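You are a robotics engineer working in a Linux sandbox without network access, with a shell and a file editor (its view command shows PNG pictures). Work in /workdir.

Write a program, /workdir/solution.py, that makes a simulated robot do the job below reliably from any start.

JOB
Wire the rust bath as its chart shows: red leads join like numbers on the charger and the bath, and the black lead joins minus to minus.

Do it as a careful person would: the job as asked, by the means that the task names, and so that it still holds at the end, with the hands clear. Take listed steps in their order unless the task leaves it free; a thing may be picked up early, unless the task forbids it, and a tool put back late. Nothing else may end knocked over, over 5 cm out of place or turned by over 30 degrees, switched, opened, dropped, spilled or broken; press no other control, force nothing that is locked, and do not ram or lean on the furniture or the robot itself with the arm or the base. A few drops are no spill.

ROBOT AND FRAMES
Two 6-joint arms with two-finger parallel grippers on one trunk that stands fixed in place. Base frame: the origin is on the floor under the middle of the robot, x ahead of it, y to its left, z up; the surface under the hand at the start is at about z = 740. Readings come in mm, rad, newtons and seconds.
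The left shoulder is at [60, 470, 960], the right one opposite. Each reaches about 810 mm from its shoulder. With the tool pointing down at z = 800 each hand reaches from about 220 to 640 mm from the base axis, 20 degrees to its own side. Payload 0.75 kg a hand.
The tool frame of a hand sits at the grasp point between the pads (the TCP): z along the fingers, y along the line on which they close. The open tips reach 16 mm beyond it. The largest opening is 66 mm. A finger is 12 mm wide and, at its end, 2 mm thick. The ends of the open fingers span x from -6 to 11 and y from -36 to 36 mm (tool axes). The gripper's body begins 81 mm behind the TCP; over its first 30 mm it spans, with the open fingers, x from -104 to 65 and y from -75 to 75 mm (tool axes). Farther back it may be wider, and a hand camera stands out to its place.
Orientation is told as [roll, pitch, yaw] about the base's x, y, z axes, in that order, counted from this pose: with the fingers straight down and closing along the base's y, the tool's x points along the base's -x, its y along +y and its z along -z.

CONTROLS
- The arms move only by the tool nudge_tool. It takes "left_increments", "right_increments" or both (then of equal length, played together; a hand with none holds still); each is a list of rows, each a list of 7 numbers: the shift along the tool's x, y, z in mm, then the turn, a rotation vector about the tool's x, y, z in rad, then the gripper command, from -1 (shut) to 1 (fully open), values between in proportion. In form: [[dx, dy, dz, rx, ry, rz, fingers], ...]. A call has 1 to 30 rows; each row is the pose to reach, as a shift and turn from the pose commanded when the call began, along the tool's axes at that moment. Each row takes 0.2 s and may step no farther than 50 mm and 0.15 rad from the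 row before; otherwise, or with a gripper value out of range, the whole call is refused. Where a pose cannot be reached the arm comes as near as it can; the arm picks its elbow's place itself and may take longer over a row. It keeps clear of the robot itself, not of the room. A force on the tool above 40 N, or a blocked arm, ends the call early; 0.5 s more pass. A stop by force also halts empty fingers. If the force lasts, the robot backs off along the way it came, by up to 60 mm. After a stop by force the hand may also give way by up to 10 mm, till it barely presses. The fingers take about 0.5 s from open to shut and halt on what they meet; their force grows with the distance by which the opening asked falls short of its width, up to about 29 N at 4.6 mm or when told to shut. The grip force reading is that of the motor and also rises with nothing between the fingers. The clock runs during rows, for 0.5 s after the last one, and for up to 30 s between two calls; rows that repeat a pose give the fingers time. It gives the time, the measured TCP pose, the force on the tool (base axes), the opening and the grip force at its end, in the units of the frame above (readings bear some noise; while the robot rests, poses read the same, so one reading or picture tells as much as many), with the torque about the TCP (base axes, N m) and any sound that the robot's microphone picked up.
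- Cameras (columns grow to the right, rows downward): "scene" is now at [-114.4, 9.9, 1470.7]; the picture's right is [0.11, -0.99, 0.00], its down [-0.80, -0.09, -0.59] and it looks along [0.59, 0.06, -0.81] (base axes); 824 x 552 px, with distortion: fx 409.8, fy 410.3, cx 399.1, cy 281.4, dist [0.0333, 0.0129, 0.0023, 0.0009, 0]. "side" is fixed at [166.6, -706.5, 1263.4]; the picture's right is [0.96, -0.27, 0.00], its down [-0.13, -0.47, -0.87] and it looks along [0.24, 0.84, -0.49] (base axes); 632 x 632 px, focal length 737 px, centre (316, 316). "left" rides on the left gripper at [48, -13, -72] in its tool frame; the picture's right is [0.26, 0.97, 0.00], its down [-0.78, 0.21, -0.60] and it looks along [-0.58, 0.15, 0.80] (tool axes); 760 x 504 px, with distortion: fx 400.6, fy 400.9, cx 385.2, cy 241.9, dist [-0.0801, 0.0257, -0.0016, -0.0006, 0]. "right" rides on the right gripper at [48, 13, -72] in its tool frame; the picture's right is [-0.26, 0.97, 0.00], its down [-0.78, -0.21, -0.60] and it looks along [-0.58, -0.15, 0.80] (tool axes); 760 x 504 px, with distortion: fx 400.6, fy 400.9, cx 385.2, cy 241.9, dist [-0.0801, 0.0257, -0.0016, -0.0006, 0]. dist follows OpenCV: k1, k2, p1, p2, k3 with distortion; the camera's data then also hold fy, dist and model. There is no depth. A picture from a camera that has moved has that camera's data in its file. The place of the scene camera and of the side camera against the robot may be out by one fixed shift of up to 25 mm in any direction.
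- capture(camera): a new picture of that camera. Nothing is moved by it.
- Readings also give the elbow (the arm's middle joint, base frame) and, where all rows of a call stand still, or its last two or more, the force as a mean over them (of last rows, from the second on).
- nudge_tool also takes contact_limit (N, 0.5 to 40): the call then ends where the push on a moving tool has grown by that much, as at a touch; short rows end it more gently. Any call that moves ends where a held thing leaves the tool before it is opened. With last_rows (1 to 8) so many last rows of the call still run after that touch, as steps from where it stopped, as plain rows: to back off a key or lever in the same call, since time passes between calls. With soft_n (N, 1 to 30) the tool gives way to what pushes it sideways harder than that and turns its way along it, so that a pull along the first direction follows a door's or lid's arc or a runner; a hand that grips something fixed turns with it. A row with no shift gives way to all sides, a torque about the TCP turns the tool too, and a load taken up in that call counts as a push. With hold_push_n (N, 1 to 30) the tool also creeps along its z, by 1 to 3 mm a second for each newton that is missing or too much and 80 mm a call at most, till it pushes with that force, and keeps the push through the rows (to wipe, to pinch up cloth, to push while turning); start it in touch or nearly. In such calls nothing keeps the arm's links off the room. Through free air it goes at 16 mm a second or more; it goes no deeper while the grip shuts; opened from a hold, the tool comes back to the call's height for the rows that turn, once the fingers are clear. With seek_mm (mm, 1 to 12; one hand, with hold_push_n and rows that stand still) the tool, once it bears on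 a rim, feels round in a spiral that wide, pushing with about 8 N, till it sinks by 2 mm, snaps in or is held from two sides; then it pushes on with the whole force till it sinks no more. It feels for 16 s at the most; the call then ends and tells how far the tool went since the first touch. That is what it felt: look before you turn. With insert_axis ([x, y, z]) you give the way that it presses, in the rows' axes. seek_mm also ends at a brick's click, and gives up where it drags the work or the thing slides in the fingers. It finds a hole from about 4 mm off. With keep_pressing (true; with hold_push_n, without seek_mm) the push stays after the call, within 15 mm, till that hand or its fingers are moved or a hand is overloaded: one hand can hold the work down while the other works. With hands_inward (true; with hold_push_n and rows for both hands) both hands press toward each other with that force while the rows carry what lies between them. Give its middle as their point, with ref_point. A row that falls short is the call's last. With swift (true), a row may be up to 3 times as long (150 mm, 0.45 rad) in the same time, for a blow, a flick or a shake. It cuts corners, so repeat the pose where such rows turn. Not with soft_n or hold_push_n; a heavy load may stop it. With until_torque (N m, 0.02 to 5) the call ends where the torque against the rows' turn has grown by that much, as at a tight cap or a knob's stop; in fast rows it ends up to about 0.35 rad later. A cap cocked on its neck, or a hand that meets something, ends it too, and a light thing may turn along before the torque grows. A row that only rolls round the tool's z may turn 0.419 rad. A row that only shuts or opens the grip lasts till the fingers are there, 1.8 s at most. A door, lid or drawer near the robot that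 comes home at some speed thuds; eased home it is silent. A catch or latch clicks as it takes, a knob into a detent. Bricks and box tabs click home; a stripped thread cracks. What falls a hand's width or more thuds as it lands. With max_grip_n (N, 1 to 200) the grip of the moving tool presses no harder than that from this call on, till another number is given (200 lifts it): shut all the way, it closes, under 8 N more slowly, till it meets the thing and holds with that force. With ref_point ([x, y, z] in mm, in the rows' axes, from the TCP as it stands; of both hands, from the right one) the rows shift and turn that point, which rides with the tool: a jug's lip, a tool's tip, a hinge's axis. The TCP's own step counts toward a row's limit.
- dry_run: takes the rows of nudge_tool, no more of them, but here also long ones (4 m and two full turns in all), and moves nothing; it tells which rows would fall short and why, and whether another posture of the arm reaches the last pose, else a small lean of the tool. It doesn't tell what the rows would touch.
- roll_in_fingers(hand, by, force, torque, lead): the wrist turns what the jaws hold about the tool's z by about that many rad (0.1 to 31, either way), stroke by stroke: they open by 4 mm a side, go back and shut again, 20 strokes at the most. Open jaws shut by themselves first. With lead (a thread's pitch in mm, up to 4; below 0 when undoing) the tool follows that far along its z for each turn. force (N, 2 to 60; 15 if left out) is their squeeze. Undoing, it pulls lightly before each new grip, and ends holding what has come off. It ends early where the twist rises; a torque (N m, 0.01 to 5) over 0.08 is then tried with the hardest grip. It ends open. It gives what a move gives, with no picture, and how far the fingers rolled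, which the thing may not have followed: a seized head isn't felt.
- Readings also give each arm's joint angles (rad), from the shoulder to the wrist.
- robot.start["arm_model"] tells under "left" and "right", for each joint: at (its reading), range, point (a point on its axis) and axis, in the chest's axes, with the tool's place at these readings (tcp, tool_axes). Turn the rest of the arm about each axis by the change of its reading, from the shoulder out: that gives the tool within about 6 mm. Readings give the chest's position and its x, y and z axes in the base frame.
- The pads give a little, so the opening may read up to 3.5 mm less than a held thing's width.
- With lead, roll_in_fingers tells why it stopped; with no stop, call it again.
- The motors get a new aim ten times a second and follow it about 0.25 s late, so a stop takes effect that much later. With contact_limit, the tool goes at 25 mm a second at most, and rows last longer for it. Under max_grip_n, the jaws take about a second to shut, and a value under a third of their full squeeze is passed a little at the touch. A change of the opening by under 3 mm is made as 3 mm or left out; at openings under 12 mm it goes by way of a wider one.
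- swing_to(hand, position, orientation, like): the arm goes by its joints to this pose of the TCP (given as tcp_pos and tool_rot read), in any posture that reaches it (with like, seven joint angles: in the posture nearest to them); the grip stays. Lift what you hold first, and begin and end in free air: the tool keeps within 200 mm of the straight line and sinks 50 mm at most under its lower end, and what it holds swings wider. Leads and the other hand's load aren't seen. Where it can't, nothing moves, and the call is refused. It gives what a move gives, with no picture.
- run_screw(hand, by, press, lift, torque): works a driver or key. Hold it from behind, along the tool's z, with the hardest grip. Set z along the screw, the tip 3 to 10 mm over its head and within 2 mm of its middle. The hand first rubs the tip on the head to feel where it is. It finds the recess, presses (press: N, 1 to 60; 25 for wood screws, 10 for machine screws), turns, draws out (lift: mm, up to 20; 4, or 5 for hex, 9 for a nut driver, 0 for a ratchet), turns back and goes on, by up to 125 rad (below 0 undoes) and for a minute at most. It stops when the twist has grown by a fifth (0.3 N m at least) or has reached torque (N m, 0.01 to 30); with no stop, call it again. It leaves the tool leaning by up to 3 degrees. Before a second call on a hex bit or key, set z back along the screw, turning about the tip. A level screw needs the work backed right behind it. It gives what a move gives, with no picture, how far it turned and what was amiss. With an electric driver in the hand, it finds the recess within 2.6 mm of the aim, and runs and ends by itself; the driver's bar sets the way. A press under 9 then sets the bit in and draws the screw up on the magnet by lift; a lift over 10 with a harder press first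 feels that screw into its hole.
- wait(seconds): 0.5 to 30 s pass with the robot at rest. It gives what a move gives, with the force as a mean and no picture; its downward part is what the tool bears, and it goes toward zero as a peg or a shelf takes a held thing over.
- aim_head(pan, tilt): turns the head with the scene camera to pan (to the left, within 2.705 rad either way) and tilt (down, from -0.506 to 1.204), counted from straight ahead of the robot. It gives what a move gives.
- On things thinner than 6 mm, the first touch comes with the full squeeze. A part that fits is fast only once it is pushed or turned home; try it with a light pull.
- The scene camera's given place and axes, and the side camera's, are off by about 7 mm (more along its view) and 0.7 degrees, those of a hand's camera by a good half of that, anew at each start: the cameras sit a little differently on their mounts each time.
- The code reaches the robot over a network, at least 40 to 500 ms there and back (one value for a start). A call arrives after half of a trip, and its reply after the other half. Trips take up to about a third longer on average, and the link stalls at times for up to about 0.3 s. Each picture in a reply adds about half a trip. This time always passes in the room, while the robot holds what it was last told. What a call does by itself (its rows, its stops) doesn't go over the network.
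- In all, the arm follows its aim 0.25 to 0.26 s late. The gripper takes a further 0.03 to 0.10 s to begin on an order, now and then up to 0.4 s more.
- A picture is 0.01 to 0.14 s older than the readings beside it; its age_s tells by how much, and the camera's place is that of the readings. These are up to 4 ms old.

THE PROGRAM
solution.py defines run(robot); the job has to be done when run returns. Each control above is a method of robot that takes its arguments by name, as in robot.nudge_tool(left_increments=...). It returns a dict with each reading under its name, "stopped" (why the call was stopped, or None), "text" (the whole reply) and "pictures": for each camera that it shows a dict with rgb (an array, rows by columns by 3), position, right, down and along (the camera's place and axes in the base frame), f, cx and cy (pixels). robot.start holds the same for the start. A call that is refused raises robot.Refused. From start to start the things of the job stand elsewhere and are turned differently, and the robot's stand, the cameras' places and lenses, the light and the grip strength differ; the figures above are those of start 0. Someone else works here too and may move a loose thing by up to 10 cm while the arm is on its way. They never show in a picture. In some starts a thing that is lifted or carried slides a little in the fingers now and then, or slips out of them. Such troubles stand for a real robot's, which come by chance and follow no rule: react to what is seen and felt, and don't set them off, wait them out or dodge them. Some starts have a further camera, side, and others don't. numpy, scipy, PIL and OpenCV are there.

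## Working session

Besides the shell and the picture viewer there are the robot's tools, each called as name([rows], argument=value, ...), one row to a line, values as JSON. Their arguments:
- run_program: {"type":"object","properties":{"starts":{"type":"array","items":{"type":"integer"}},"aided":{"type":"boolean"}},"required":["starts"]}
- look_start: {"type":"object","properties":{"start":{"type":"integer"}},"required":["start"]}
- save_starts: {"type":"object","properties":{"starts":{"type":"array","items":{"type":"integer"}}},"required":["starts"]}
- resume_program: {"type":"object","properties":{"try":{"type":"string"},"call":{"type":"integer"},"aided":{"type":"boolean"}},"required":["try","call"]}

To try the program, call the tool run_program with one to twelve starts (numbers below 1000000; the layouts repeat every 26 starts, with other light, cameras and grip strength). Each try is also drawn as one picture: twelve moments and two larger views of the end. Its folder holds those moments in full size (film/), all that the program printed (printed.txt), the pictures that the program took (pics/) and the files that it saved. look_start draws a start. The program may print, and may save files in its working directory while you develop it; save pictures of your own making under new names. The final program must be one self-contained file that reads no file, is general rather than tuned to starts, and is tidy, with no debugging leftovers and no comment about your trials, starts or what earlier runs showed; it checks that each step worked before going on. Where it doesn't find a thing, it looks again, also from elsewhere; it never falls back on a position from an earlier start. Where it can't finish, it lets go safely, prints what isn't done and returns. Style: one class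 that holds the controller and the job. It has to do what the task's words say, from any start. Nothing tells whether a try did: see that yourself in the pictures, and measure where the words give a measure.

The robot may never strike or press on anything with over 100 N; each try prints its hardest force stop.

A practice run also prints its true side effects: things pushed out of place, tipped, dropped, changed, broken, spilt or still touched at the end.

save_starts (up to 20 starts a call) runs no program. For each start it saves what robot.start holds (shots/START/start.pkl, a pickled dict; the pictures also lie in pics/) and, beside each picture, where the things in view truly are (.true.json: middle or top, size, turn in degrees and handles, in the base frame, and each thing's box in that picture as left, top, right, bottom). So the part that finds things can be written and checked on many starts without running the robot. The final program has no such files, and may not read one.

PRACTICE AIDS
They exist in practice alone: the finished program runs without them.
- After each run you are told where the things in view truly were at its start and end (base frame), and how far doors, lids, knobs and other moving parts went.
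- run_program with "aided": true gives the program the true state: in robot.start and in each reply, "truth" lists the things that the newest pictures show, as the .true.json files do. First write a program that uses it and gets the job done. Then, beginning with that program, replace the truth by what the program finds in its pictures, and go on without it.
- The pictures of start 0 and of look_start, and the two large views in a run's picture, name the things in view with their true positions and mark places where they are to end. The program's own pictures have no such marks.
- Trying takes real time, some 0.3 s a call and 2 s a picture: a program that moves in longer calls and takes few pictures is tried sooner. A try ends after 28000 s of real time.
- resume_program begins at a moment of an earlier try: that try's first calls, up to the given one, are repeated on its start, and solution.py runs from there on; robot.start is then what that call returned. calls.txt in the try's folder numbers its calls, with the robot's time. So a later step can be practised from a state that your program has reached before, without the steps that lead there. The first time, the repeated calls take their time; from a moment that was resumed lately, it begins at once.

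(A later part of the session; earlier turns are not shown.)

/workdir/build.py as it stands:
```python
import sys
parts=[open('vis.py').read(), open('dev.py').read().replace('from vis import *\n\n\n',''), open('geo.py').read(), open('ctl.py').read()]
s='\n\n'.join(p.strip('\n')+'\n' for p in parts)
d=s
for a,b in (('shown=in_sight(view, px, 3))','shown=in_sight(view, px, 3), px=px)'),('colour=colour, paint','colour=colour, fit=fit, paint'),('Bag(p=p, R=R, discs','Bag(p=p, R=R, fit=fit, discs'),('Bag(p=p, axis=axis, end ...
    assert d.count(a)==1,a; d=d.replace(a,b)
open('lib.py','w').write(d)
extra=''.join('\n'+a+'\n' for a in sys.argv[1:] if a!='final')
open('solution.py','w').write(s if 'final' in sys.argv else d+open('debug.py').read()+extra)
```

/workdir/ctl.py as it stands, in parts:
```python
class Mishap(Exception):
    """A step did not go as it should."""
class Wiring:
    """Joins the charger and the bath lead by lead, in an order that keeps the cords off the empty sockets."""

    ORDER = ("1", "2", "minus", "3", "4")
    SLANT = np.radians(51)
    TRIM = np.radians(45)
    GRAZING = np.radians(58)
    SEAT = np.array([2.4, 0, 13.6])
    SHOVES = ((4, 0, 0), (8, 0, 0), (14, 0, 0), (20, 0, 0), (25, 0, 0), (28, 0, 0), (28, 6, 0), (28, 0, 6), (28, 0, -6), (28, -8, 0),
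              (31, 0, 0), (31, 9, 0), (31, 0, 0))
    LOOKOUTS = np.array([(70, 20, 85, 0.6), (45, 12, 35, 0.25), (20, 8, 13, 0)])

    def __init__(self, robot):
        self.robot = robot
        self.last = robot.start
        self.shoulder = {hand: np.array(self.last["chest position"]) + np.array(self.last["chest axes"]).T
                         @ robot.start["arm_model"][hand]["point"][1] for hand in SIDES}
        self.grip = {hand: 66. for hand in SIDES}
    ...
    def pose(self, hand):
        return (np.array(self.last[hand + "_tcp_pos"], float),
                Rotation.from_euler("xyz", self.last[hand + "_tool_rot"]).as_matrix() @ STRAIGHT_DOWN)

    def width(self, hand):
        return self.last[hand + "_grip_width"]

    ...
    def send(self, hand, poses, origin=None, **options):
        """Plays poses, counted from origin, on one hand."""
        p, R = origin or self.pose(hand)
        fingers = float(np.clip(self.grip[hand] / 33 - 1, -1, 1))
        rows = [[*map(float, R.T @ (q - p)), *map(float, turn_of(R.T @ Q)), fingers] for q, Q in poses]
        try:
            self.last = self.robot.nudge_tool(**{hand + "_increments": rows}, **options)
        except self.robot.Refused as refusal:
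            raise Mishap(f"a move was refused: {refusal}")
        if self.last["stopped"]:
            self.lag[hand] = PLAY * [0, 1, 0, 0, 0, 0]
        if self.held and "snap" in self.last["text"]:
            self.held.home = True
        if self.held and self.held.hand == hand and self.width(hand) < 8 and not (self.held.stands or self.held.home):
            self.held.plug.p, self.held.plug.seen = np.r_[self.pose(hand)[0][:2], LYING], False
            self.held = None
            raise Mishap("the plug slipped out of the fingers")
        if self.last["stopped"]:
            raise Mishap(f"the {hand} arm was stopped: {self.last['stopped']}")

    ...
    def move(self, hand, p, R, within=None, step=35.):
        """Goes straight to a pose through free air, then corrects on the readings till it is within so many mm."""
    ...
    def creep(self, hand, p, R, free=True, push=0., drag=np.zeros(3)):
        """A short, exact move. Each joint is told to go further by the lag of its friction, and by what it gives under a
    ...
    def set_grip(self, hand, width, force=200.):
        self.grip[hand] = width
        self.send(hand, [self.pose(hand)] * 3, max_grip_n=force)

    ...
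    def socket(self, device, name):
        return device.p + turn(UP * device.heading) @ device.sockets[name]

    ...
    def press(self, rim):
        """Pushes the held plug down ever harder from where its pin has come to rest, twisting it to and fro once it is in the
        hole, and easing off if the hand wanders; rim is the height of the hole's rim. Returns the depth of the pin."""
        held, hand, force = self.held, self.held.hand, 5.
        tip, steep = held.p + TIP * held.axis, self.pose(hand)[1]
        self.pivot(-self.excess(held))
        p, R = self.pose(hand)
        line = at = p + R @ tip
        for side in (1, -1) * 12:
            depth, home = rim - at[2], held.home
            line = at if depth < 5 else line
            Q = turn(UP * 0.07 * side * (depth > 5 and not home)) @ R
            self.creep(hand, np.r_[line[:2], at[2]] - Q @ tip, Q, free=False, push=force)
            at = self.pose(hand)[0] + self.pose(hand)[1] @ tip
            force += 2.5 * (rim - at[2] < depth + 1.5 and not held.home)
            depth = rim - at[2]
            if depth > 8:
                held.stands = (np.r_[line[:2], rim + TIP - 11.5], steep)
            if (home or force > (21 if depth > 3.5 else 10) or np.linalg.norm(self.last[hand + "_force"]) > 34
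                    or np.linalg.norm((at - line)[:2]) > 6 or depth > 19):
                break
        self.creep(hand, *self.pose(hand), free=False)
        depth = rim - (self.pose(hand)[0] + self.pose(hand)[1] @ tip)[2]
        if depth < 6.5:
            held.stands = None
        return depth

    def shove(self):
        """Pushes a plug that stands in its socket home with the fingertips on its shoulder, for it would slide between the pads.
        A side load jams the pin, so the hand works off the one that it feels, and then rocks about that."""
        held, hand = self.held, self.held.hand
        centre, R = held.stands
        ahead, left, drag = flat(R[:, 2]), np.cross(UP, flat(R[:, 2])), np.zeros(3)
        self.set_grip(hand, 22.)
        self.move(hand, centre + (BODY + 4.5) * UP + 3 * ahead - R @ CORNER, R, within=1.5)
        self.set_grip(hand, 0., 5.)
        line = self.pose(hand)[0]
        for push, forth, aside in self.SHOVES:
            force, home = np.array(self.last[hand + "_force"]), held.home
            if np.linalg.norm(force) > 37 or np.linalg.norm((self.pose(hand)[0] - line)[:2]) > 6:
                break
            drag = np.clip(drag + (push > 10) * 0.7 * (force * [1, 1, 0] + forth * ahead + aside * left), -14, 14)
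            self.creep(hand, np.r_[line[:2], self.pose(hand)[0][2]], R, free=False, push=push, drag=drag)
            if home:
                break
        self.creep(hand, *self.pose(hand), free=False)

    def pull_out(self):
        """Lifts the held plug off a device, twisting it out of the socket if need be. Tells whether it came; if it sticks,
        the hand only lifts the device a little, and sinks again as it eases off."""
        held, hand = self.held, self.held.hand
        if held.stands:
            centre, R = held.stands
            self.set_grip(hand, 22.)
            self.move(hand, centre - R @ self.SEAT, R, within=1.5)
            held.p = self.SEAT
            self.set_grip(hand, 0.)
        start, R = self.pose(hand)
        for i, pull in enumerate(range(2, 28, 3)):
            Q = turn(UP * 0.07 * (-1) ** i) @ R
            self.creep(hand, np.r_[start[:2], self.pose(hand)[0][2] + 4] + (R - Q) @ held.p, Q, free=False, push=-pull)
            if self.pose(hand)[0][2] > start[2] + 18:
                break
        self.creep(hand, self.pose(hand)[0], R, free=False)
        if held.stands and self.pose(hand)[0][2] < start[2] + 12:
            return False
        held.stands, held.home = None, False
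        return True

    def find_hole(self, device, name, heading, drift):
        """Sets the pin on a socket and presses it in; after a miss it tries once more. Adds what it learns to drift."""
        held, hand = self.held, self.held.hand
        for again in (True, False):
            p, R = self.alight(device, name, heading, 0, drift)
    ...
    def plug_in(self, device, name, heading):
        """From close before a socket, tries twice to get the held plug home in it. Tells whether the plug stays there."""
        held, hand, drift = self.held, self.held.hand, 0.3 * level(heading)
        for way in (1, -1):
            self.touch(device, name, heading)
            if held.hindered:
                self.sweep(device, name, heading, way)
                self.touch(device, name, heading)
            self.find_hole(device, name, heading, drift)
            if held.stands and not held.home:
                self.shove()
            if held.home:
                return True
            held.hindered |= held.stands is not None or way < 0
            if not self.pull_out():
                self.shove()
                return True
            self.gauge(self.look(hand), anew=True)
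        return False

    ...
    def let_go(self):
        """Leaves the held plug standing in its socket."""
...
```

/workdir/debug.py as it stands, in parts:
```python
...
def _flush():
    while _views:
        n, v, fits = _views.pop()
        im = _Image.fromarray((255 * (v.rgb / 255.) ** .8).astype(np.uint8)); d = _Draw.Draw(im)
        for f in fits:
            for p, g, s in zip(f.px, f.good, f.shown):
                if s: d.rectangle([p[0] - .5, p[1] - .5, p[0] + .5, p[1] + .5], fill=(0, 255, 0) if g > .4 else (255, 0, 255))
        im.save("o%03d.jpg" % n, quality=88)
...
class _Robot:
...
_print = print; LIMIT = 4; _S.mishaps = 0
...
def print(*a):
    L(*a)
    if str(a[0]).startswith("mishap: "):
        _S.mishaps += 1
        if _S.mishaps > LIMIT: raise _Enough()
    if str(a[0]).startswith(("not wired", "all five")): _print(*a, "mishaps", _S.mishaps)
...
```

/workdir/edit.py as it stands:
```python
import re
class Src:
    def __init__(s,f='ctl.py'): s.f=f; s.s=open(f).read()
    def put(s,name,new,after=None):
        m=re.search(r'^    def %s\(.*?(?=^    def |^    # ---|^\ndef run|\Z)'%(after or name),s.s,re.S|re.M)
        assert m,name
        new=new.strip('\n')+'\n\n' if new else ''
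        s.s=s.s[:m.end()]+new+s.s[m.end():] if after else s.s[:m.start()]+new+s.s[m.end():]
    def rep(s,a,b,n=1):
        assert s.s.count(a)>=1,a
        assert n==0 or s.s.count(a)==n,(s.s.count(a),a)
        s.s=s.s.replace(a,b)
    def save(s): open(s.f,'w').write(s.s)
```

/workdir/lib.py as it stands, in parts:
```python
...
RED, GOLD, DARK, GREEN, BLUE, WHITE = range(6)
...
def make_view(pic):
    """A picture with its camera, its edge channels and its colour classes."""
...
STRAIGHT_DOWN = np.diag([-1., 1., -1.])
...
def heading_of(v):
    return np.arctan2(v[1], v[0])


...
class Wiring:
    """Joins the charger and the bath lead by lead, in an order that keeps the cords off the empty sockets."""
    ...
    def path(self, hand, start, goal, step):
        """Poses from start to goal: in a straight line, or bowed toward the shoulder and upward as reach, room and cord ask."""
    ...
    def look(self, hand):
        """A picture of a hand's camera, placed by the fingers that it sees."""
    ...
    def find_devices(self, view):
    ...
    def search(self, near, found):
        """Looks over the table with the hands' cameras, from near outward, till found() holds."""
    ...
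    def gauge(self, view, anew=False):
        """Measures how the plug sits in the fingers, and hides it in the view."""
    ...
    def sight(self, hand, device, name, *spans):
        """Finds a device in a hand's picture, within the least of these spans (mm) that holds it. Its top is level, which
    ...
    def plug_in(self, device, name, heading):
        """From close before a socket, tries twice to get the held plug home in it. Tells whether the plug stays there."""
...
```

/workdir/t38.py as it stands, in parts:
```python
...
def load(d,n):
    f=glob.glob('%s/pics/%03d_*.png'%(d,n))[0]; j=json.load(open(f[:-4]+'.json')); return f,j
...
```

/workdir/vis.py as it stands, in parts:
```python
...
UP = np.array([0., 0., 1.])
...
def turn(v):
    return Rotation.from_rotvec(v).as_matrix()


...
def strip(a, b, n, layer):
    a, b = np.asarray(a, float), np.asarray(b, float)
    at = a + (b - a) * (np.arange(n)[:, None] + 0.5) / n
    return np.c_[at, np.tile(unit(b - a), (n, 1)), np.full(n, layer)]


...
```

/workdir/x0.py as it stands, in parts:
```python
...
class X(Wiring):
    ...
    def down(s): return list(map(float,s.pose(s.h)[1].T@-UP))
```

View /workdir/runs/054_start106/film.png

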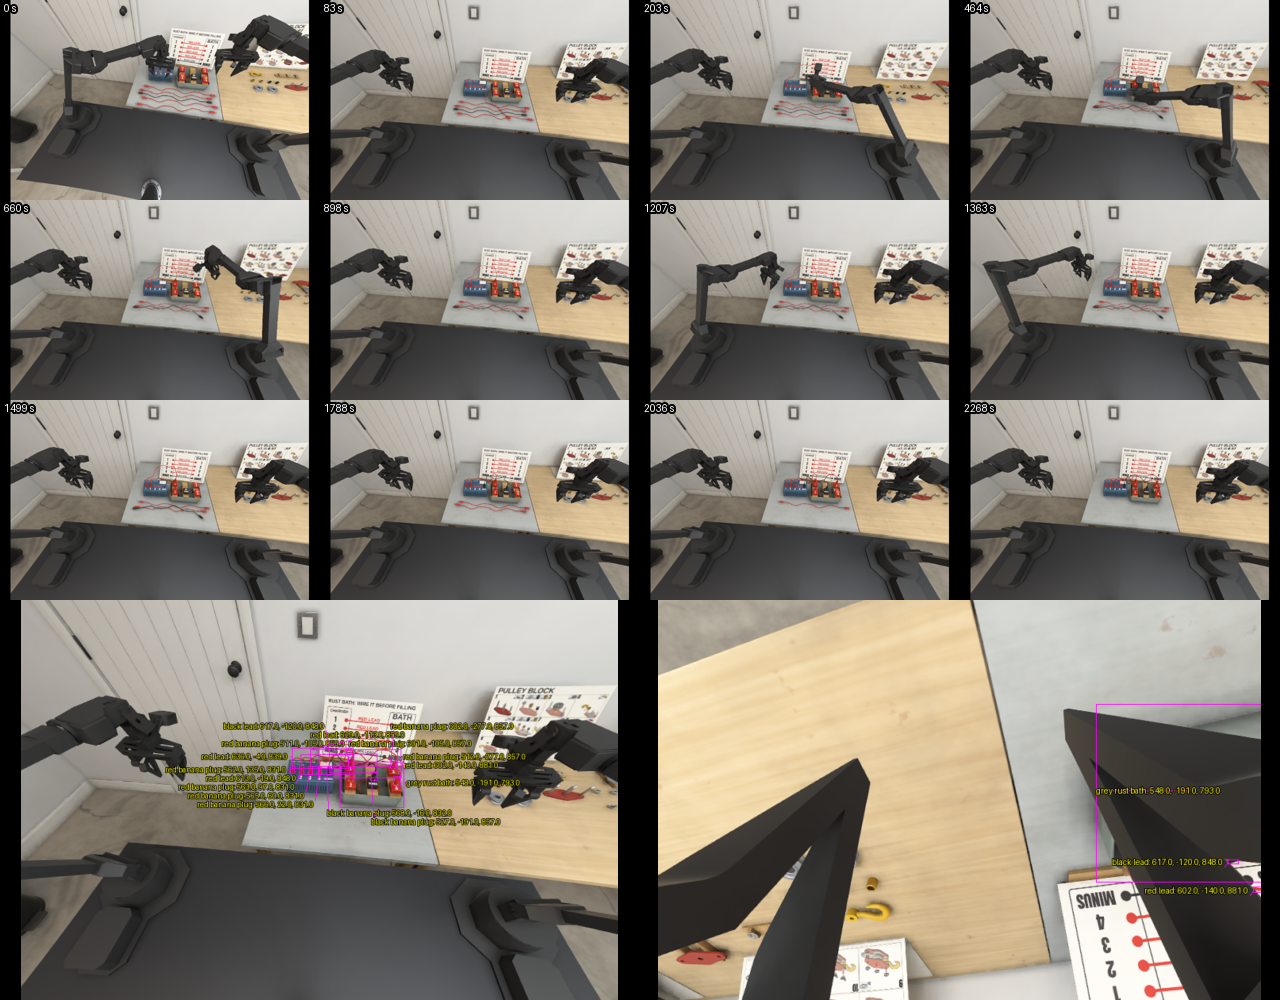

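```bash
cd /workdir && python3 - <<'EOF'
import glob,json,os
fs=sorted(glob.glob('runs/054_start106/pics/*.png'),key=lambda f:int(os.path.basename(f).split('_')[0]))
calls=[l.split() for l in open('runs/054_start106/calls.txt')]
caps=[c for c in calls if c[3]=='capture']
print(len(fs),len(caps), [' '.join(c) for c in calls if len(c)>4][:10])
out=[]
for f,c in zip(fs[4:],caps):
    j=json.load(open(f[:-3]+'json'))
    if float(c[1])<760: out.append('%s c%s t%s %s'%(os.path.basename(f)[:-4],c[0],c[1],[round(x) for x in j['position']] if 'scene' not in f else ''))
print('\n'.join(out))
EOF
```

```text
298 294 []
005_scene c4 t5.3 
009_left c7 t12.6 [266, 177, 930]
011_left c9 t14.8 [264, 176, 886]
014_left c11 t16.4 [261, 174, 864]
028_left c23 t29.4 [264, 161, 920]
032_left c26 t35.2 [432, 153, 1013]
034_left c28 t36.8 [444, 130, 918]
038_left c31 t39.6 [460, 134, 869]
047_left c39 t47.9 [484, 133, 860]
076_scene c62 t83.1 
080_right c65 t88.7 [289, -238, 918]
083_right c68 t92.8 [293, -236, 866]
087_right c71 t95.5 [291, -238, 844]
106_right c87 t113.2 [302, -229, 906]
124_right c102 t132.7 [326, -124, 909]
146_right c121 t155.6 [296, -110, 891]
152_right c126 t165.8 [464, -82, 1006]
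157_right c131 t171.3 [474, -76, 942]
161_right c134 t173.8 [486, -76, 897]
170_right c142 t182.2 [508, -79, 881]
187_right c158 t200.6 [513, -74, 878]
214_scene c182 t240.6 
217_left c185 t247.3 [324, 151, 930]
222_left c190 t252.7 [323, 153, 883]
226_left c193 t255.3 [324, 151, 864]
239_left c205 t268.7 [326, 138, 914]
242_left c208 t274.9 [460, 99, 1006]
244_left c210 t276.5 [449, 87, 928]
249_left c215 t281.4 [463, 78, 877]
258_left c223 t289.4 [488, 84, 866]
280_scene c243 t319.4 
283_right c246 t325.2 [319, -302, 916]
285_right c248 t328.1 [332, -285, 866]
287_right c250 t329.6 [333, -286, 844]
304_right c266 t347.0 [340, -276, 903]
320_right c281 t366.9 [341, -181, 889]
326_right c286 t377.2 [383, -118, 996]
328_right c288 t379.2 [378, -113, 946]
331_right c291 t382.1 [389, -107, 897]
339_right c299 t390.1 [411, -106, 881]
400_scene c356 t479.4 
403_right c359 t484.5 [410, -179, 1030]
406_right c362 t488.5 [399, -162, 1036]
409_right c365 t493.7 [442, -227, 1011]
413_left c369 t500.4 [315, 144, 1008]
416_left c372 t504.1 [453, 123, 1001]
421_right c376 t511.2 [417, -353, 1036]
424_right c379 t516.4 [549, -360, 1037]
427_right c382 t521.0 [184, -155, 1037]
431_left c386 t528.9 [191, 36, 1036]
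436_right c390 t535.7 [190, -353, 1037]
440_left c394 t541.9 [414, 237, 1038]
443_left c397 t545.7 [437, 290, 1007]
446_left c400 t550.0 [184, 239, 1038]
448_scene c402 t553.1 
451_right c405 t558.2 [411, -178, 1027]
454_right c408 t562.2 [398, -162, 1035]
457_right c411 t567.4 [444, -225, 1011]
461_left c415 t574.1 [317, 142, 1006]
464_left c418 t577.7 [452, 123, 1010]
469_right c422 t583.8 [412, -354, 1038]
472_right c425 t588.9 [547, -360, 1032]
475_right c428 t593.4 [181, -158, 1044]
479_left c432 t601.3 [190, 35, 1038]
483_right c436 t608.1 [189, -352, 1034]
488_left c440 t614.4 [415, 236, 1037]
491_left c443 t618.1 [437, 290, 1009]
494_left c446 t622.2 [183, 239, 1037]
496_scene c448 t625.2 
499_right c451 t630.2 [411, -180, 1030]
502_right c454 t634.3 [399, -163, 1036]
505_right c457 t639.5 [443, -227, 1011]
509_left c461 t646.1 [316, 143, 1004]
512_left c464 t649.9 [454, 123, 1004]
516_right c468 t656.2 [416, -352, 1037]
520_right c471 t661.1 [550, -363, 1036]
523_right c474 t665.6 [182, -157, 1046]
527_left c478 t675.2 [181, 52, 1036]
531_right c482 t683.9 [189, -353, 1038]
535_left c486 t690.1 [413, 234, 1039]
538_left c489 t693.8 [435, 292, 1005]
542_left c492 t697.8 [185, 238, 1036]
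544_scene c494 t701.0 
547_right c497 t706.0 [409, -179, 1028]
550_right c500 t710.1 [399, -163, 1039]
553_right c503 t715.4 [443, -231, 1004]
557_left c507 t722.0 [319, 142, 1007]
560_left c510 t725.7 [452, 123, 998]
565_right c515 t734.1 [418, -353, 1038]
569_right c518 t739.1 [549, -361, 1038]
572_right c521 t743.7 [180, -155, 1046]
576_left c525 t753.5 [181, 53, 1037]
```

```bash
cd /workdir && sed -n 296,358p runs/054_start106/calls.txt | awk '{printf "%s:%s ", $1,$2}'; python3 - <<'EOF'
from PIL import Image
import glob,os
d='runs/054_start106/pics/'
last=sorted(glob.glob(d+'*.png'),key=lambda f:int(os.path.basename(f).split('_')[0]))
print([os.path.basename(f) for f in last[-40:]])
names=['331_right','339_right','403_right','406_right']
W=Image.new('RGB',(1520,1008))
for i,n in enumerate(names): W.paste(Image.open(d+n+'.png'),((i%2)*760,(i//2)*504))
W.save('v/a.png')
EOF
```

```text
296:387.9 297:389.0 298:390.0 299:390.1 300:391.5 301:392.8 302:393.8 303:394.9 304:395.9 305:397.0 306:398.0 307:399.0 308:400.1 309:401.5 310:402.6 311:403.6 312:404.8 313:406.4 314:408.2 315:410.5 316:412.3 317:414.8 318:416.6 319:418.0 320:419.7 321:421.3 322:422.4 323:425.1 324:427.2 325:429.2 326:430.6 327:432.2 328:434.3 329:435.7 330:437.1 331:438.4 332:439.4 333:440.4 334:441.9 335:443.9 336:445.9 337:448.2 338:450.3 339:452.9 340:455.4 341:458.7 342:460.6 343:461.9 344:462.9 345:464.1 346:465.3 347:466.4 348:467.4 349:468.9 350:470.3 351:472.4 352:473.6 353:474.8 354:476.7 355:479.3 356:479.4 357:482.9 358:484.4 ['1283_left.png', '1299_left.png', '1314_left.png', '1317_left.png', '1320_left.png', '1322_left.png', '1329_left.png', '1368_scene.png', '1371_right.png', '1374_right.png', '1376_right.png', '1388_right.png', '1405_right.png', '1410_right.png', '1412_right.png', '1415_right.png',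 '1423_right.png', '1457_scene.png', '1460_left.png', '1462_left.png', '1465_left.png', '1476_left.png', '1490_left.png', '1494_left.png', '1496_left.png', '1498_left.png', '1507_left.png', '1531_scene.png', '1534_right.png', '1552_scene.png', '1555_right.png', '1557_right.png', '1563_right.png', '1575_right.png', '1593_right.png', '1598_right.png', '1601_right.png', '1604_right.png', '1612_right.png', '1633_scene.png']
```

View /workdir/v/a.png

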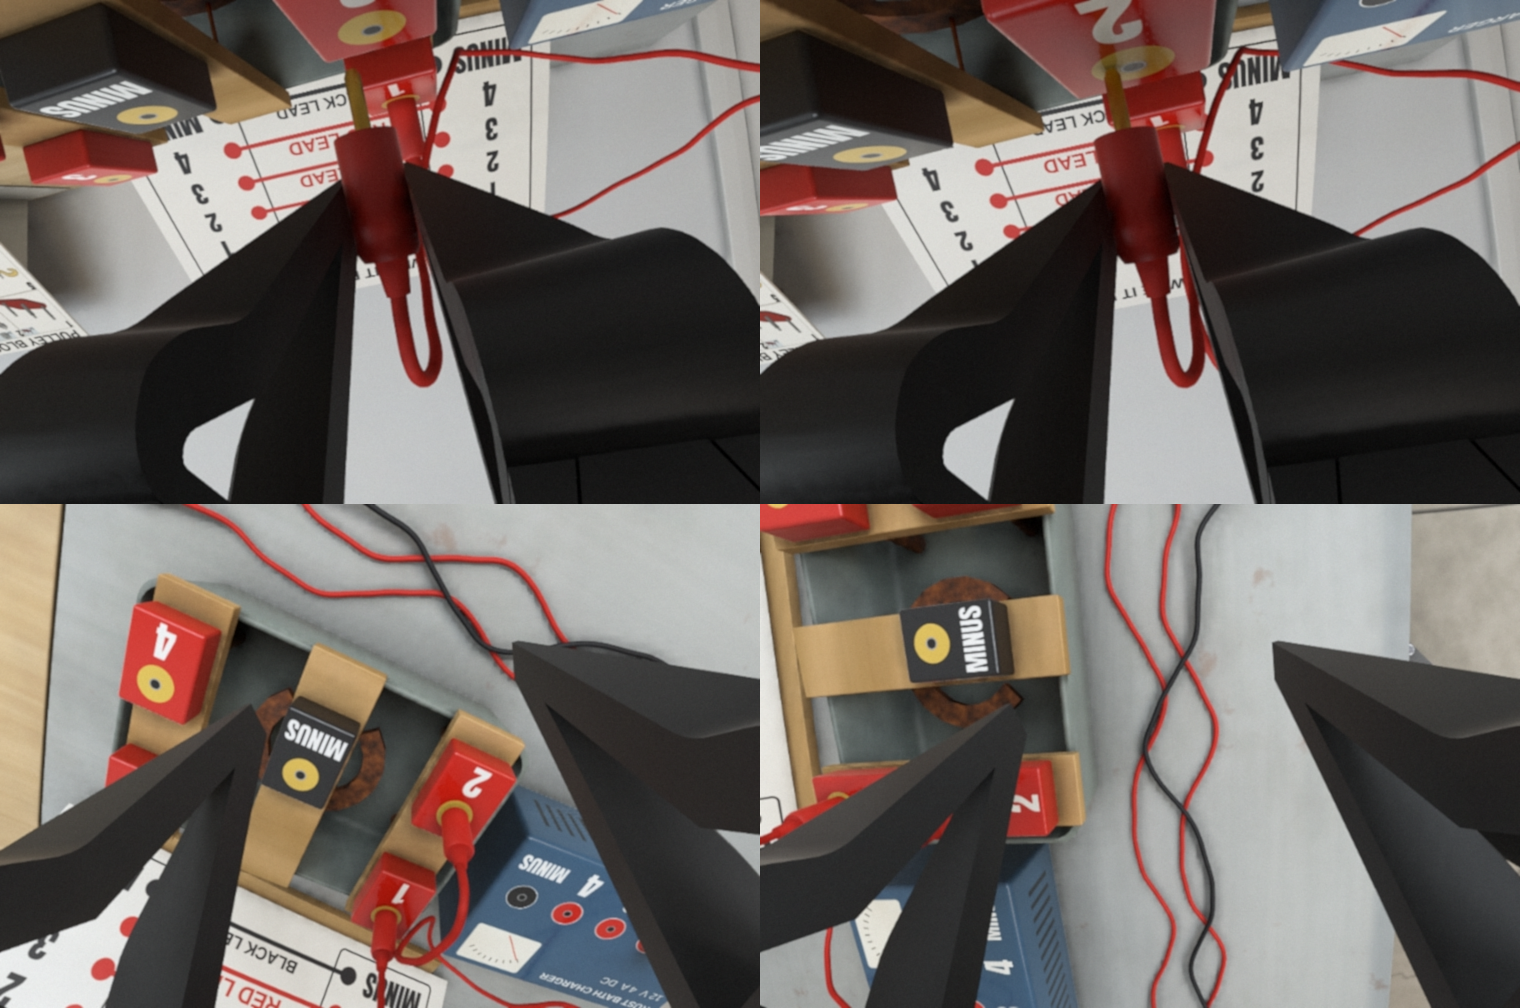

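```bash
cd /workdir && python3 - <<'EOF'
import glob,re,numpy as np
n=0;bad=[];steps=[]
for d in sorted(glob.glob('runs/04[5-9]*')+glob.glob('runs/05[01]*')):
    try: T=open(d+'/log.txt').read().split('\n')
    except: continue
    for i,l in enumerate(T):
        if l.strip()=='shove':
            ind=len(l)-len(l.lstrip()); j=i+1
            while j<len(T) and len(T[j])-len(T[j].lstrip())>ind: j+=1
            B=T[i:j]; n+=1
            if not any('snap' in x for x in B): bad.append((d,i,B))
            else: steps.append(sum(' F' in x.split('->')[0] for x in B))
    if any('left the tool' in l for l in T): print(d,[l.strip()[:60] for l in T if 'left the tool' in l and '#' in l])
print(n,len(bad),np.bincount(steps),[(b[0][5:],b[1]) for b in bad])
for d,i,B in bad[-3:]:
    print(d,i); print('\n'.join(' '.join(x.split())[:140] for x in B))
EOF
python3 - <<'EOF'
import json,glob
for f in glob.glob('/workdir/shots/2/pics/*scene*.true.json')+glob.glob('/workdir/shots/2/*scene*.true.json'):
    for t in json.load(open(f)) if isinstance(json.load(open(f)),list) else json.load(open(f)).get('things',[]):
        if 'bath' in t['name'] or 'charger' in t['name']: print(t['name'],t.get('centre'),t.get('yaw'))
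EOF
```

```text
runs/046_start47 ['#432 t561 l 3 c[460.1 109.  881.7] F1 -> [459.6 109.8 877.4]']
runs/049_start47 ['#452 t583 l 3 c[452.7 103.5 883.4] F7 -> [448.6 106.6 868.9]']
runs/051_start85 ['#871 t1189 l 2 c[398.7 312.3 754.2] -> [400.9 308.7 757.8] F']
35 2 [ 0  0  0  0  0  6  5 10  2  4  4  1  0  1] [('045_start34', 113), ('050_start66', 901)]
runs/045_start34 113
shove
#457 t644 r 3 -> [511.4 -7.8 875.7] F [-3. -4. 0.] w 21.8 {'max_grip_n': 200.0}
#458 t646 r 4 c[512.1 -9.4 901.6] -> [514.7 -10.9 895.7] F [ 3. 6. -2.] w 21.8
#459 t647 r 2 c[512.1 -9.4 901.6] -> [510.8 -9.5 901.1] F [ 2. 1. -2.] w 21.8
#460 t649 r 3 -> [509.5 -8.3 904.3] F [ 1. -1. -0.] w 5.8 {'max_grip_n': 5.0}
#461 t651 r 7 c[509.5 -8.3 904.3] F4 -> [510. -8.3 904.9] F [-2. -4. 4.] w 5.4
#462 t653 r 4 c[509.5 -8.3 904.9] F8 -> [509.6 -8.5 903.3] F [ 0. -1. 8.] w 5.8
#463 t655 r 5 c[509.5 -8.3 903.3] F14 -> [508.7 -9.7 897.7] F [ 4. 3. 13.] w 7.5
#464 t656 r 4 c[509.5 -8.3 897.7] F20 -> [509.1 -10. 897.2] F [ 2. -1. 17.] w 7.5
#465 t658 r 4 c[509.5 -8.3 897.2] F25 -> [509.7 -10.4 896.3] F [ 0. 1. 20.] w 7.5
#466 t659 r 3 c[509.5 -8.3 896.3] F28 -> [509.7 -10.3 895.8] F [-1. -1. 22.] w 7.8
#467 t660 r 3 c[509.5 -8.3 895.8] F28 -> [510.5 -10.2 895.2] F [-3. 2. 23.] w 7.8
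#468 t662 r 5 c[509.5 -8.3 895.2] F28 -> [510.9 -9.7 893.8] F [ 1. -4. 24.] w 7.8
#469 t664 r 6 c[509.5 -8.3 893.8] F28 -> [511.2 -10. 893.7] F [ 0. 5. 22.] w 7.8
#470 t666 r 5 c[509.5 -8.3 893.7] F28 -> [510.7 -9.7 893.7] F [ 4. -1. 25.] w 7.8
#471 t667 r 4 c[509.5 -8.3 893.7] F31 -> [511.3 -9.6 893.5] F [ 1. 0. 30.] w 7.8
#472 t669 r 4 c[509.5 -8.3 893.5] F31 -> [511.6 -9.7 893.5] F [-6. -3. 26.] w 7.8
#473 t670 r 2 c[509.5 -8.3 893.5] F31 -> [511.6 -9.7 893.6] F [-2. 1. 26.] w 7.8
#474 t672 r 7 c[511.6 -9.7 893.6] -> [511.5 -9.2 894.1] F [1. 4. 5.] w 7.5
runs/050_start66 901
shove
#501 t758 l 3 -> [470.4 228.6 845.8] F [-0. -0. 1.] w 21.4 {'max_grip_n': 200.0}
#502 t759 l 4 c[475.7 228.2 869.8] -> [476.1 229.2 868.7] F [ 2. -2. -3.] w 21.4
#503 t761 l 2 c[475.7 228.2 869.8] -> [476.1 229. 869.2] F [ 2. -2. -3.] w 21.4
#504 t763 l 3 -> [475.8 228.9 871. ] F [ 3. -2. -0.] w 6.2 {'max_grip_n': 5.0}
#505 t765 l 5 c[475.8 228.9 871. ] F4 -> [475.9 229.3 870.8] F [-1. 1. 4.] w 6.2
#506 t766 l 4 c[475.8 228.9 870.8] F8 -> [475.9 229.2 870.6] F [ 3. -0. 10.] w 6.2
#507 t768 l 3 c[475.8 228.9 870.6] F14 -> [476.2 229.7 870.4] F [ 5. -3. 13.] w 6.2
#508 t770 l 3 c[475.8 228.9 870.4] F20 -> [476.1 229.7 870.1] F [ 6. -1. 17.] w 6.2
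#509 t772 l 2 c[475.8 228.9 870.1] F25 -> [477.2 229.3 868.6] F [ 0. 0. 18.] w 6.4
#510 t773 l 4 c[475.8 228.9 868.6] F28 -> [477.2 229.5 867.4] F [ 7. -1. 25.] w 6.7
#511 t774 l 2 c[475.8 228.9 867.4] F28 -> [477.5 229.3 867.3] F [ 4. -2. 22.] w 6.7
#512 t776 l 3 c[475.8 228.9 867.3] F28 -> [478.5 230.1 866.9] F [ 6. -4. 22.] w 6.7
#513 t778 l 4 c[475.8 228.9 866.9] F28 -> [477.8 228.9 866.4] F [ 4. 1. 21.] w 6.7
#514 t779 l 2 c[475.8 228.9 866.4] F28 -> [477.5 228.4 866.2] F [ 6. 2. 25.] w 6.7
#515 t780 l 3 c[475.8 228.9 866.2] F31 -> [477.7 228.5 866.1] F [ 7. -1. 23.] w 6.7
#516 t782 l 2 c[475.8 228.9 866.1] F31 -> [477.8 228.6 865.9] F [ 6. 0. 23.] w 6.7
#517 t783 l 2 c[475.8 228.9 865.9] F31 -> [478.4 228.5 865.9] F [ 5. -0. 23.] w 6.7
#518 t784 l 5 c[478.4 228.5 865.9] -> [478.6 228.2 866.4] F [3. 1. 1.] w 6.7
blue charger [582.0, 60.0, 780.0] -88.0
```

```bash
cd /workdir && python3 - <<'EOF'
import glob,re,numpy as np
for d in sorted(glob.glob('runs/04[3-9]*')+glob.glob('runs/05[01]*')):
    try: T=open(d+'/log.txt').read().split('\n')
    except: continue
    for i,l in enumerate(T):
        if l.strip()=='pull_out':
            ind=len(l)-len(l.lstrip()); j=i+1
            while j<len(T) and len(T[j])-len(T[j].lstrip())>ind: j+=1
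            B=T[i+1:j]
            if not any('max_grip' in x for x in B): continue
            o=[]
            for x in B:
                m=re.search(r'(F-?\d+)? -> \[(.*?)\] F \[(.*?)\] w (\S+)',x)
                if m: o.append('%s z%.0f f%.0f w%s'%(m.group(1) or '',float(m.group(2).split()[2]),float(m.group(3).split()[2]),m.group(4)))
            print(d[5:],' | '.join(o[-9:]),[x.strip() for x in B if x.strip()[0] in '=!'])
EOF
python3 - <<'EOF'
from PIL import Image
d='/workdir/runs/054_start106/pics/'
W=Image.new('RGB',(1520,504))
W.paste(Image.open(d+'403_right.png').crop((360,230,550,356)).resize((760,504),Image.LANCZOS),(0,0))
W.paste(Image.open(d+'1612_right.png'),(760,0))
W.save('/workdir/v/a.png')
EOF
```

```text
043_start34  z872 f-1 w22.4 |  z872 f-3 w22.4 |  z874 f-2 w22.4 |  z875 f-0 w13.9 | F-2 z875 f-1 w13.6 | F-5 z882 f-8 w13.6 | F-8 z877 f-7 w13.6 | F-11 z894 f-10 w13.6 |  z878 f-9 w13.6 ['= False']
043_start36  z872 f0 w13.3 | F-2 z873 f-2 w13.3 | F-5 z877 f-7 w13.3 | F-8 z876 f-11 w13.3 | F-11 z889 f-10 w13.6 | F-14 z874 f-11 w13.6 | F-17 z899 f-10 w13.8 |  z881 f-11 w13.6 |  z876 f-1 w13.8 ['= True']
043_start40  z897 f1 w22.3 |  z887 f1 w22.3 |  z878 f2 w22.3 |  z876 f4 w13.7 | F-2 z876 f-1 w13.7 | F-5 z891 f1 w13.7 | F-8 z906 f-2 w13.7 |  z904 f-0 w13.7 |  z976 f-2 w13.7 ['= True']
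043_start40  z895 f-0 w22.3 |  z888 f0 w22.3 |  z876 f1 w22.3 |  z876 f6 w13.7 | F-2 z876 f-3 w13.7 | F-5 z885 f0 w13.7 | F-8 z900 f-2 w13.7 |  z898 f1 w13.7 ['= True']
043_start40  z894 f1 w22.0 |  z886 f1 w22.0 |  z876 f1 w22.0 |  z875 f5 w13.7 | F-2 z874 f-1 w13.7 | F-5 z889 f2 w14.8 | F-8 z904 f-2 w13.7 |  z903 f0 w13.7 ['= True']
043_start40  z896 f1 w22.0 |  z882 f2 w22.0 |  z877 f1 w22.0 |  z876 f4 w13.7 | F-2 z879 f-4 w13.7 | F-5 z880 f-4 w13.7 | F-8 z898 f-0 w13.7 |  z890 f-2 w13.7 |  z970 f-2 w13.7 ['= True']
043_start40 F28 z869 f-1 w22.0 |  z874 f0 w22.0 |  z875 f-0 w5.8 | F-2 z894 f-0 w5.4 |  z903 f-2 w5.4 |  z960 f-5 w5.0 ['= True']
045_start34  z875 f2 w21.4 |  z875 f2 w13.6 | F-2 z875 f-2 w13.6 | F-5 z876 f-8 w13.6 | F-8 z876 f-7 w13.6 | F-11 z887 f-9 w13.6 | F-14 z876 f-8 w13.6 | F-17 z901 f-11 w13.9 |  z881 f-8 w13.6 ['= False']
050_start66  z865 f1 w21.6 |  z850 f2 w21.6 |  z844 f2 w21.6 |  z844 f3 w13.6 | F-2 z849 f-6 w13.6 | F-5 z850 f-9 w13.6 | F-8 z865 f1 w13.6 |  z862 f-3 w13.6 ['= True']
```

View /workdir/v/a.png

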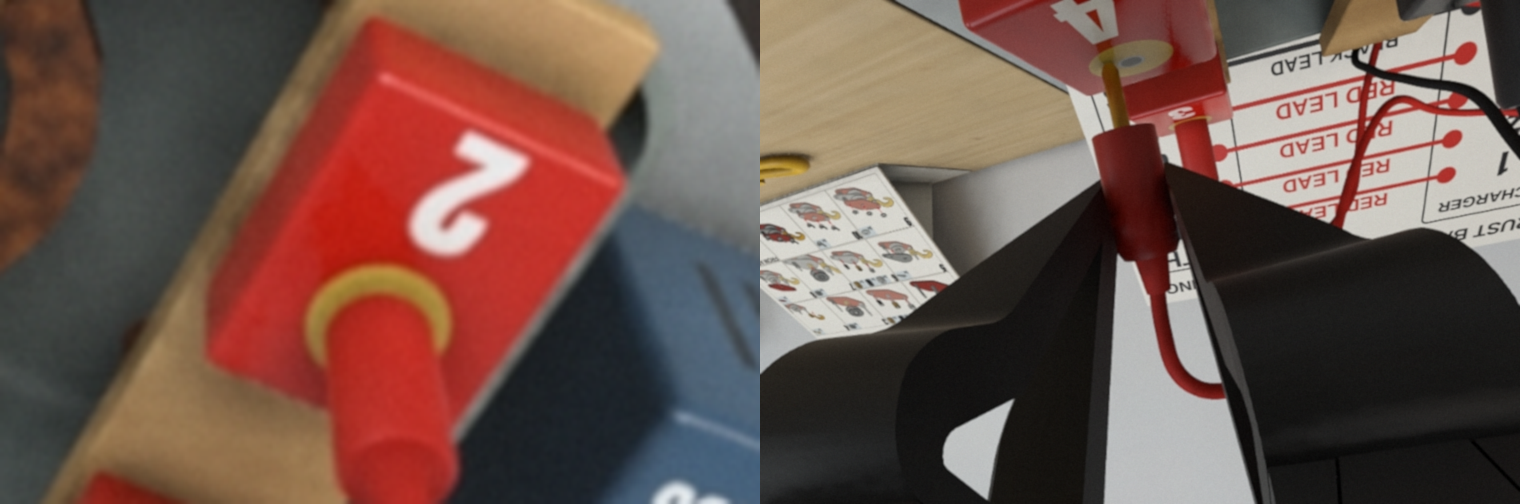

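```bash
cd /workdir && cat > ed20.py <<'EOF'
from edit import Src
s=Src('ctl.py')
s.rep("(31, 0, 0), (31, 9, 0), (31, 0, 0))", "(31, 0, 0), (31, 9, 0), (31, 0, 0), (34, 0, 0), (37, 0, 0))")
s.rep('''        """Plays poses, counted from origin, on one hand."""''',
      '''        """Plays poses, counted from origin, on one hand. A stop is a mishap, unless the held plug stands safely in a socket."""''')
s.rep('''        if self.last["stopped"]:
            raise Mishap(f"the {hand} arm''','''        if self.last["stopped"] and not (self.held and self.held.stands):
            raise Mishap(f"the {hand} arm''')
s.rep('''            if (home or force > (21 if depth > 3.5 else 10) or np.linalg.norm(self.last[hand + "_force"]) > 34
                    or np''','''            if (home or force > (21 if depth > 3.5 else 10) or np.linalg.norm(self.last[hand + "_force"]) > 34 or self.last["stopped"]
                    or np''')
s.rep('''            if np.linalg.norm(force) > 37 or np.linalg.norm((self.pose(hand)[0] - line)[:2]) > 6:''',
      '''            if self.last["stopped"] or np.linalg.norm(force) > 36 or np.linalg.norm((self.pose(hand)[0] - line)[:2]) > 6:''')
s.put('seat','''
    def seat(self):
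        """Shoves a plug that stands in its socket, twice if need be. Tells whether it is home."""
        for _ in range(2):
            if self.held.stands and not self.held.home:
                self.shove()
        return self.held.home
''',after='shove')
s.put('pull_out','''
    def pull_out(self):
        """Lifts the held plug off a device, twisting it out of the socket if need be. Tells whether it came; if it sticks,
        the fingers slip off it or feel the device's weight, and go back down."""
        held, hand = self.held, self.held.hand
        if held.stands:
            centre, R = held.stands
            self.set_grip(hand, 22.)
            self.move(hand, centre - R @ self.SEAT, R, within=1.5)
            held.p = self.SEAT
            self.set_grip(hand, 0.)
        start, R = self.pose(hand)
        for i, pull in enumerate(range(2, 28, 3)):
            Q = turn(UP * 0.07 * (-1) ** i) @ R
            self.creep(hand, np.r_[start[:2], self.pose(hand)[0][2] + 4] + (R - Q) @ held.p, Q, free=False, push=-pull)
            if self.last["stopped"] or self.pose(hand)[0][2] > start[2] + 18:
                break
        self.creep(hand, self.pose(hand)[0], R, free=False)
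        if held.stands and (self.pose(hand)[0][2] < start[2] + 12 or self.last[hand + "_force"][2] < -6 or self.width(hand) < 11):
            if self.width(hand) < 11:
                self.set_grip(hand, 22.)
            self.creep(hand, start, R, free=False)
            return False
        held.stands, held.home = None, False
        return True
''')
s.rep('''            if held.stands and not held.home:
                self.shove()
            if held.home:
                return True
''','''            if self.seat():
                return True
''')
s.rep('''            if not self.pull_out():
                self.shove()
                return True
''','''            if not self.pull_out():
                self.seat()
                return True
''')
s.rep('''            if not self.pull_out():
                return self.let_go()
''','''            if not self.pull_out():
                self.seat()
                return self.let_go()
''')
s.save()
EOF
python3 ed20.py; diff ctl_v12.py ctl.py; python3 build.py 'LIMIT=3'; python3 chk.py
```

```text
14c14
<               (31, 0, 0), (31, 9, 0), (31, 0, 0))
---
>               (31, 0, 0), (31, 9, 0), (31, 0, 0), (34, 0, 0), (37, 0, 0))
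75c75
<         """Plays poses, counted from origin, on one hand."""
---
>         """Plays poses, counted from origin, on one hand. A stop is a mishap, unless the held plug stands safely in a socket."""
91c91
<         if self.last["stopped"]:
---
>         if self.last["stopped"] and not (self.held and self.held.stands):
809c809
<             if (home or force > (21 if depth > 3.5 else 10) or np.linalg.norm(self.last[hand + "_force"]) > 34
---
>             if (home or force > (21 if depth > 3.5 else 10) or np.linalg.norm(self.last[hand + "_force"]) > 34 or self.last["stopped"]
830c830
<             if np.linalg.norm(force) > 37 or np.linalg.norm((self.pose(hand)[0] - line)[:2]) > 6:
---
>             if self.last["stopped"] or np.linalg.norm(force) > 36 or np.linalg.norm((self.pose(hand)[0] - line)[:2]) > 6:
837a838,844
>     def seat(self):
>         """Shoves a plug that stands in its socket, twice if need be. Tells whether it is home."""
>         for _ in range(2):
>             if self.held.stands and not self.held.home:
>                 self.shove()
>         return self.held.home
> 
840c847
<         the hand only lifts the device a little, and sinks again as it eases off."""
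---
>         the fingers slip off it or feel the device's weight, and go back down."""
852c859
<             if self.pose(hand)[0][2] > start[2] + 18:
---
>             if self.last["stopped"] or self.pose(hand)[0][2] > start[2] + 18:
855c862,865
<         if held.stands and self.pose(hand)[0][2] < start[2] + 12:
---
>         if held.stands and (self.pose(hand)[0][2] < start[2] + 12 or self.last[hand + "_force"][2] < -6 or self.width(hand) < 11):
>             if self.width(hand) < 11:
>                 self.set_grip(hand, 22.)
>             self.creep(hand, start, R, free=False)
882,884c892
<             if held.stands and not held.home:
<                 self.shove()
<             if held.home:
---
>             if self.seat():
888c896
<                 self.shove()
---
>                 self.seat()
996a1005
>                 self.seat()
```

save_starts(starts=[106])

```text
shots/106: start.pkl, pics/000_scene.true.json, pics/000_right.true.json, pics/000_left.true.json, pics/000_side.true.json
```

```bash
cd /workdir && cat > rs3.py <<'EOF'
import sys,json,pickle,base64,subprocess,numpy as np
from PIL import Image
subprocess.run(['python3','build.py','LIMIT=3'])
from lib import *
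st=pickle.load(open('shots/106/start.pkl','rb')); st.pop('truth',None)
D='runs/054_start106/pics/'
def pic(n): return dict(json.load(open(D+n+'.json')),rgb=np.array(Image.open(D+n+'.png').convert('RGB')))
class F:
    start=st; Refused=KeyError
    def capture(s,camera): return {'pictures':{camera:s.pic}}
f=F(); w=Wiring(f); w.last=dict(st); h='right'
def at(n,width):
    f.pic=pic(n); v=make_view(f.pic); m=w.mount[h]; R=v.R@m.told_R.T; p=v.p-R@m.told_p
    w.last.update({'right_tcp_pos':p,'right_tool_rot':Rotation.from_matrix(R@STRAIGHT_DOWN).as_euler('xyz'),'right_grip_width':width})
w.find_devices(make_view(pic('280_scene'))); bath=w.devices[1]
red=lambda **k: Bag(colour=RED,p=np.zeros(3),axis=np.array([1.,0,0]),seen=False,home=False,tried=[],laid=[],**k)
bath.filled['1']=red(socket=None,mate=None)
for n,wd in (('080_right',66),('083_right',31),('283_right',66),('285_right',31)): at(n,wd); w.look(h); print(w.mount[h].quality)
a=np.radians(55); w.held=Bag(hand=h,plug=red(socket=None,mate=None),p=np.array([2.,0,12]),axis=np.array([np.sin(a),0,np.cos(a)]),style=(w.TRIM,0,False),socket=None,stands=None,home=False,hindered=False)
at('320_right',13.5); w.gauge(w.look(h),anew=True); print(w.held.p,w.held.axis)
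for n,sp in (('326_right',(110,)),('328_right',(18,30)),('331_right',(6,15))): at(n,13.5); print(w.sight(h,bath,'2',*sp),bath.seen_by[h].p,w.held.hindered)
heading=heading_of(bath.seen_by[h].tilt@w.pose(h)[1][:,2]); print(heading,bath.heading)
S=dict(start={a:b for a,b in st.items() if a!='pictures'},mount={a:vars(b) for a,b in w.mount.items()},dev=[(d.p,d.heading) for d in w.devices],seen=vars(bath.seen_by[h]),p=w.held.p,axis=w.held.axis,heading=heading,
       pic=dict(f.pic,rgb=f.pic['rgb'][::20,::20].copy()))
open('solution.py','a').write('''
import base64
_A=_pickle.loads(base64.b64decode(%r))
def run(robot):
    real=robot.start; R=_Robot(robot); R.start={**_A['start'],'pictures':{'left':_A['pic'],'right':_A['pic']},'truth':1}
    w=Wiring(R); _S.w=w; _S.n=298; w.last=real; w.mount={a:Bag(**b) for a,b in _A['mount'].items()}; _views.clear()
    for d,(p,h) in zip(w.devices,_A['dev']): d.p,d.heading=p,h
    bath=w.devices[1]; bath.seen_by['right']=Bag(**_A['seen']); w.grip['right']=0.
    red=lambda: Bag(colour=RED,p=np.zeros(3),seen=False,home=False,tried=[],laid=[],socket=None,mate=None)
    bath.filled['1']=red()
    w.held=Bag(hand='right',plug=red(),p=_A['p'],axis=_A['axis'],style=(w.TRIM,0,False),socket=(bath,'2'),stands=None,home=False,hindered=False)
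    try: go(w,bath,_A['heading'])
    except Exception: _print(_tb.format_exc()[-500:])
    _flush()
'''%(base64.b64encode(pickle.dumps(S)),)+open(sys.argv[1]).read())
EOF
cat > y6.py <<'EOF'
def go(w,bath,heading):
    _print(w.plug_in(bath,'2',heading),w.held.home); w.let_go(); w.look('right')
EOF
python3 rs3.py y6.py
```

```text
0.9623461206707882
0.9623461206707882
0.9623461206707882
0.9623461206707882
[ 3.27987568 -0.67819914 12.96207407] [0.87417991 0.01511918 0.48536677]
True [ 549.95831878 -191.2582282   848.86824415] False
True [ 548.29743377 -190.91203628  847.40797792] False
True [ 546.87864261 -192.46441153  844.3086345 ] False
0.03451325252771299 0.03384351105179977
```

resume_program(try="054_start106", call=298, aided=true)

```text
start 106: the program ran to its end; ended at 438 s after 35 calls; force stops 0; side effects: none; picture: runs/056_start106/film.png
truly, at the start (base frame, mm): red lead middle [279.0, -82.0, 743.0]; red banana plug middle [270.0, 187.0, 747.0], turned -179.0 degrees; red banana plug middle [289.0, -351.0, 747.0], turned -180.0 degrees; red lead middle [333.0, -105.0, 743.0]; red banana plug middle [332.0, 164.0, 747.0], turned 179.0 degrees; red banana plug middle [334.0, -374.0, 747.0], turned 178.0 degrees; red lead middle [402.0, -73.0, 743.0]; red banana plug middle [402.0, 196.0, 747.0], turned -180.0 degrees; red banana plug middle [402.0, -342.0, 747.0], turned 180.0 degrees; red lead middle [442.0, -100.0, 743.0]; red banana plug middle [447.0, 169.0, 747.0], turned 178.0 degrees; red banana plug middle [437.0, -369.0, 747.0], turned 177.0 degrees; black lead middle [369.0, -70.0, 743.0]; black banana plug middle [369.0, 199.0, 747.0], turned -180.0 degrees; black banana plug middle [369.0, -339.0,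 747.0], turned 180.0 degrees; blue charger middle [582.0, 60.0, 780.0], turned -88.0 degrees
truly, at the end (base frame, mm): red lead middle [639.0, 1.0, 919.0]; red banana plug middle [562.0, 135.0, 831.0], turned 4.0 degrees; red banana plug middle [601.0, -107.0, 857.0], turned 123.0 degrees; red lead middle [612.0, -21.0, 847.0]; red banana plug middle [563.0, 97.0, 831.0], turned 9.0 degrees; red banana plug middle [511.0, -110.0, 857.0], turned 160.0 degrees; red lead middle [402.0, -73.0, 743.0]; red banana plug middle [402.0, 196.0, 747.0], turned 180.0 degrees; red banana plug middle [402.0, -342.0, 748.0], turned -180.0 degrees; red lead middle [440.0, -100.0, 743.0]; red banana plug middle [447.0, 169.0, 747.0], turned 179.0 degrees; red banana plug middle [437.0, -369.0, 748.0], turned 179.0 degrees; black lead middle [401.0, -60.0, 747.0]; black banana plug middle [386.0, 206.0, 747.0], turned 1.0 degrees; black banana plug middle [345.0, -311.0, 748.0], turned -41.0 degrees; grey rust bath middle [550.0, -195.0, 793.0], turned -88.0 degrees
True True
```

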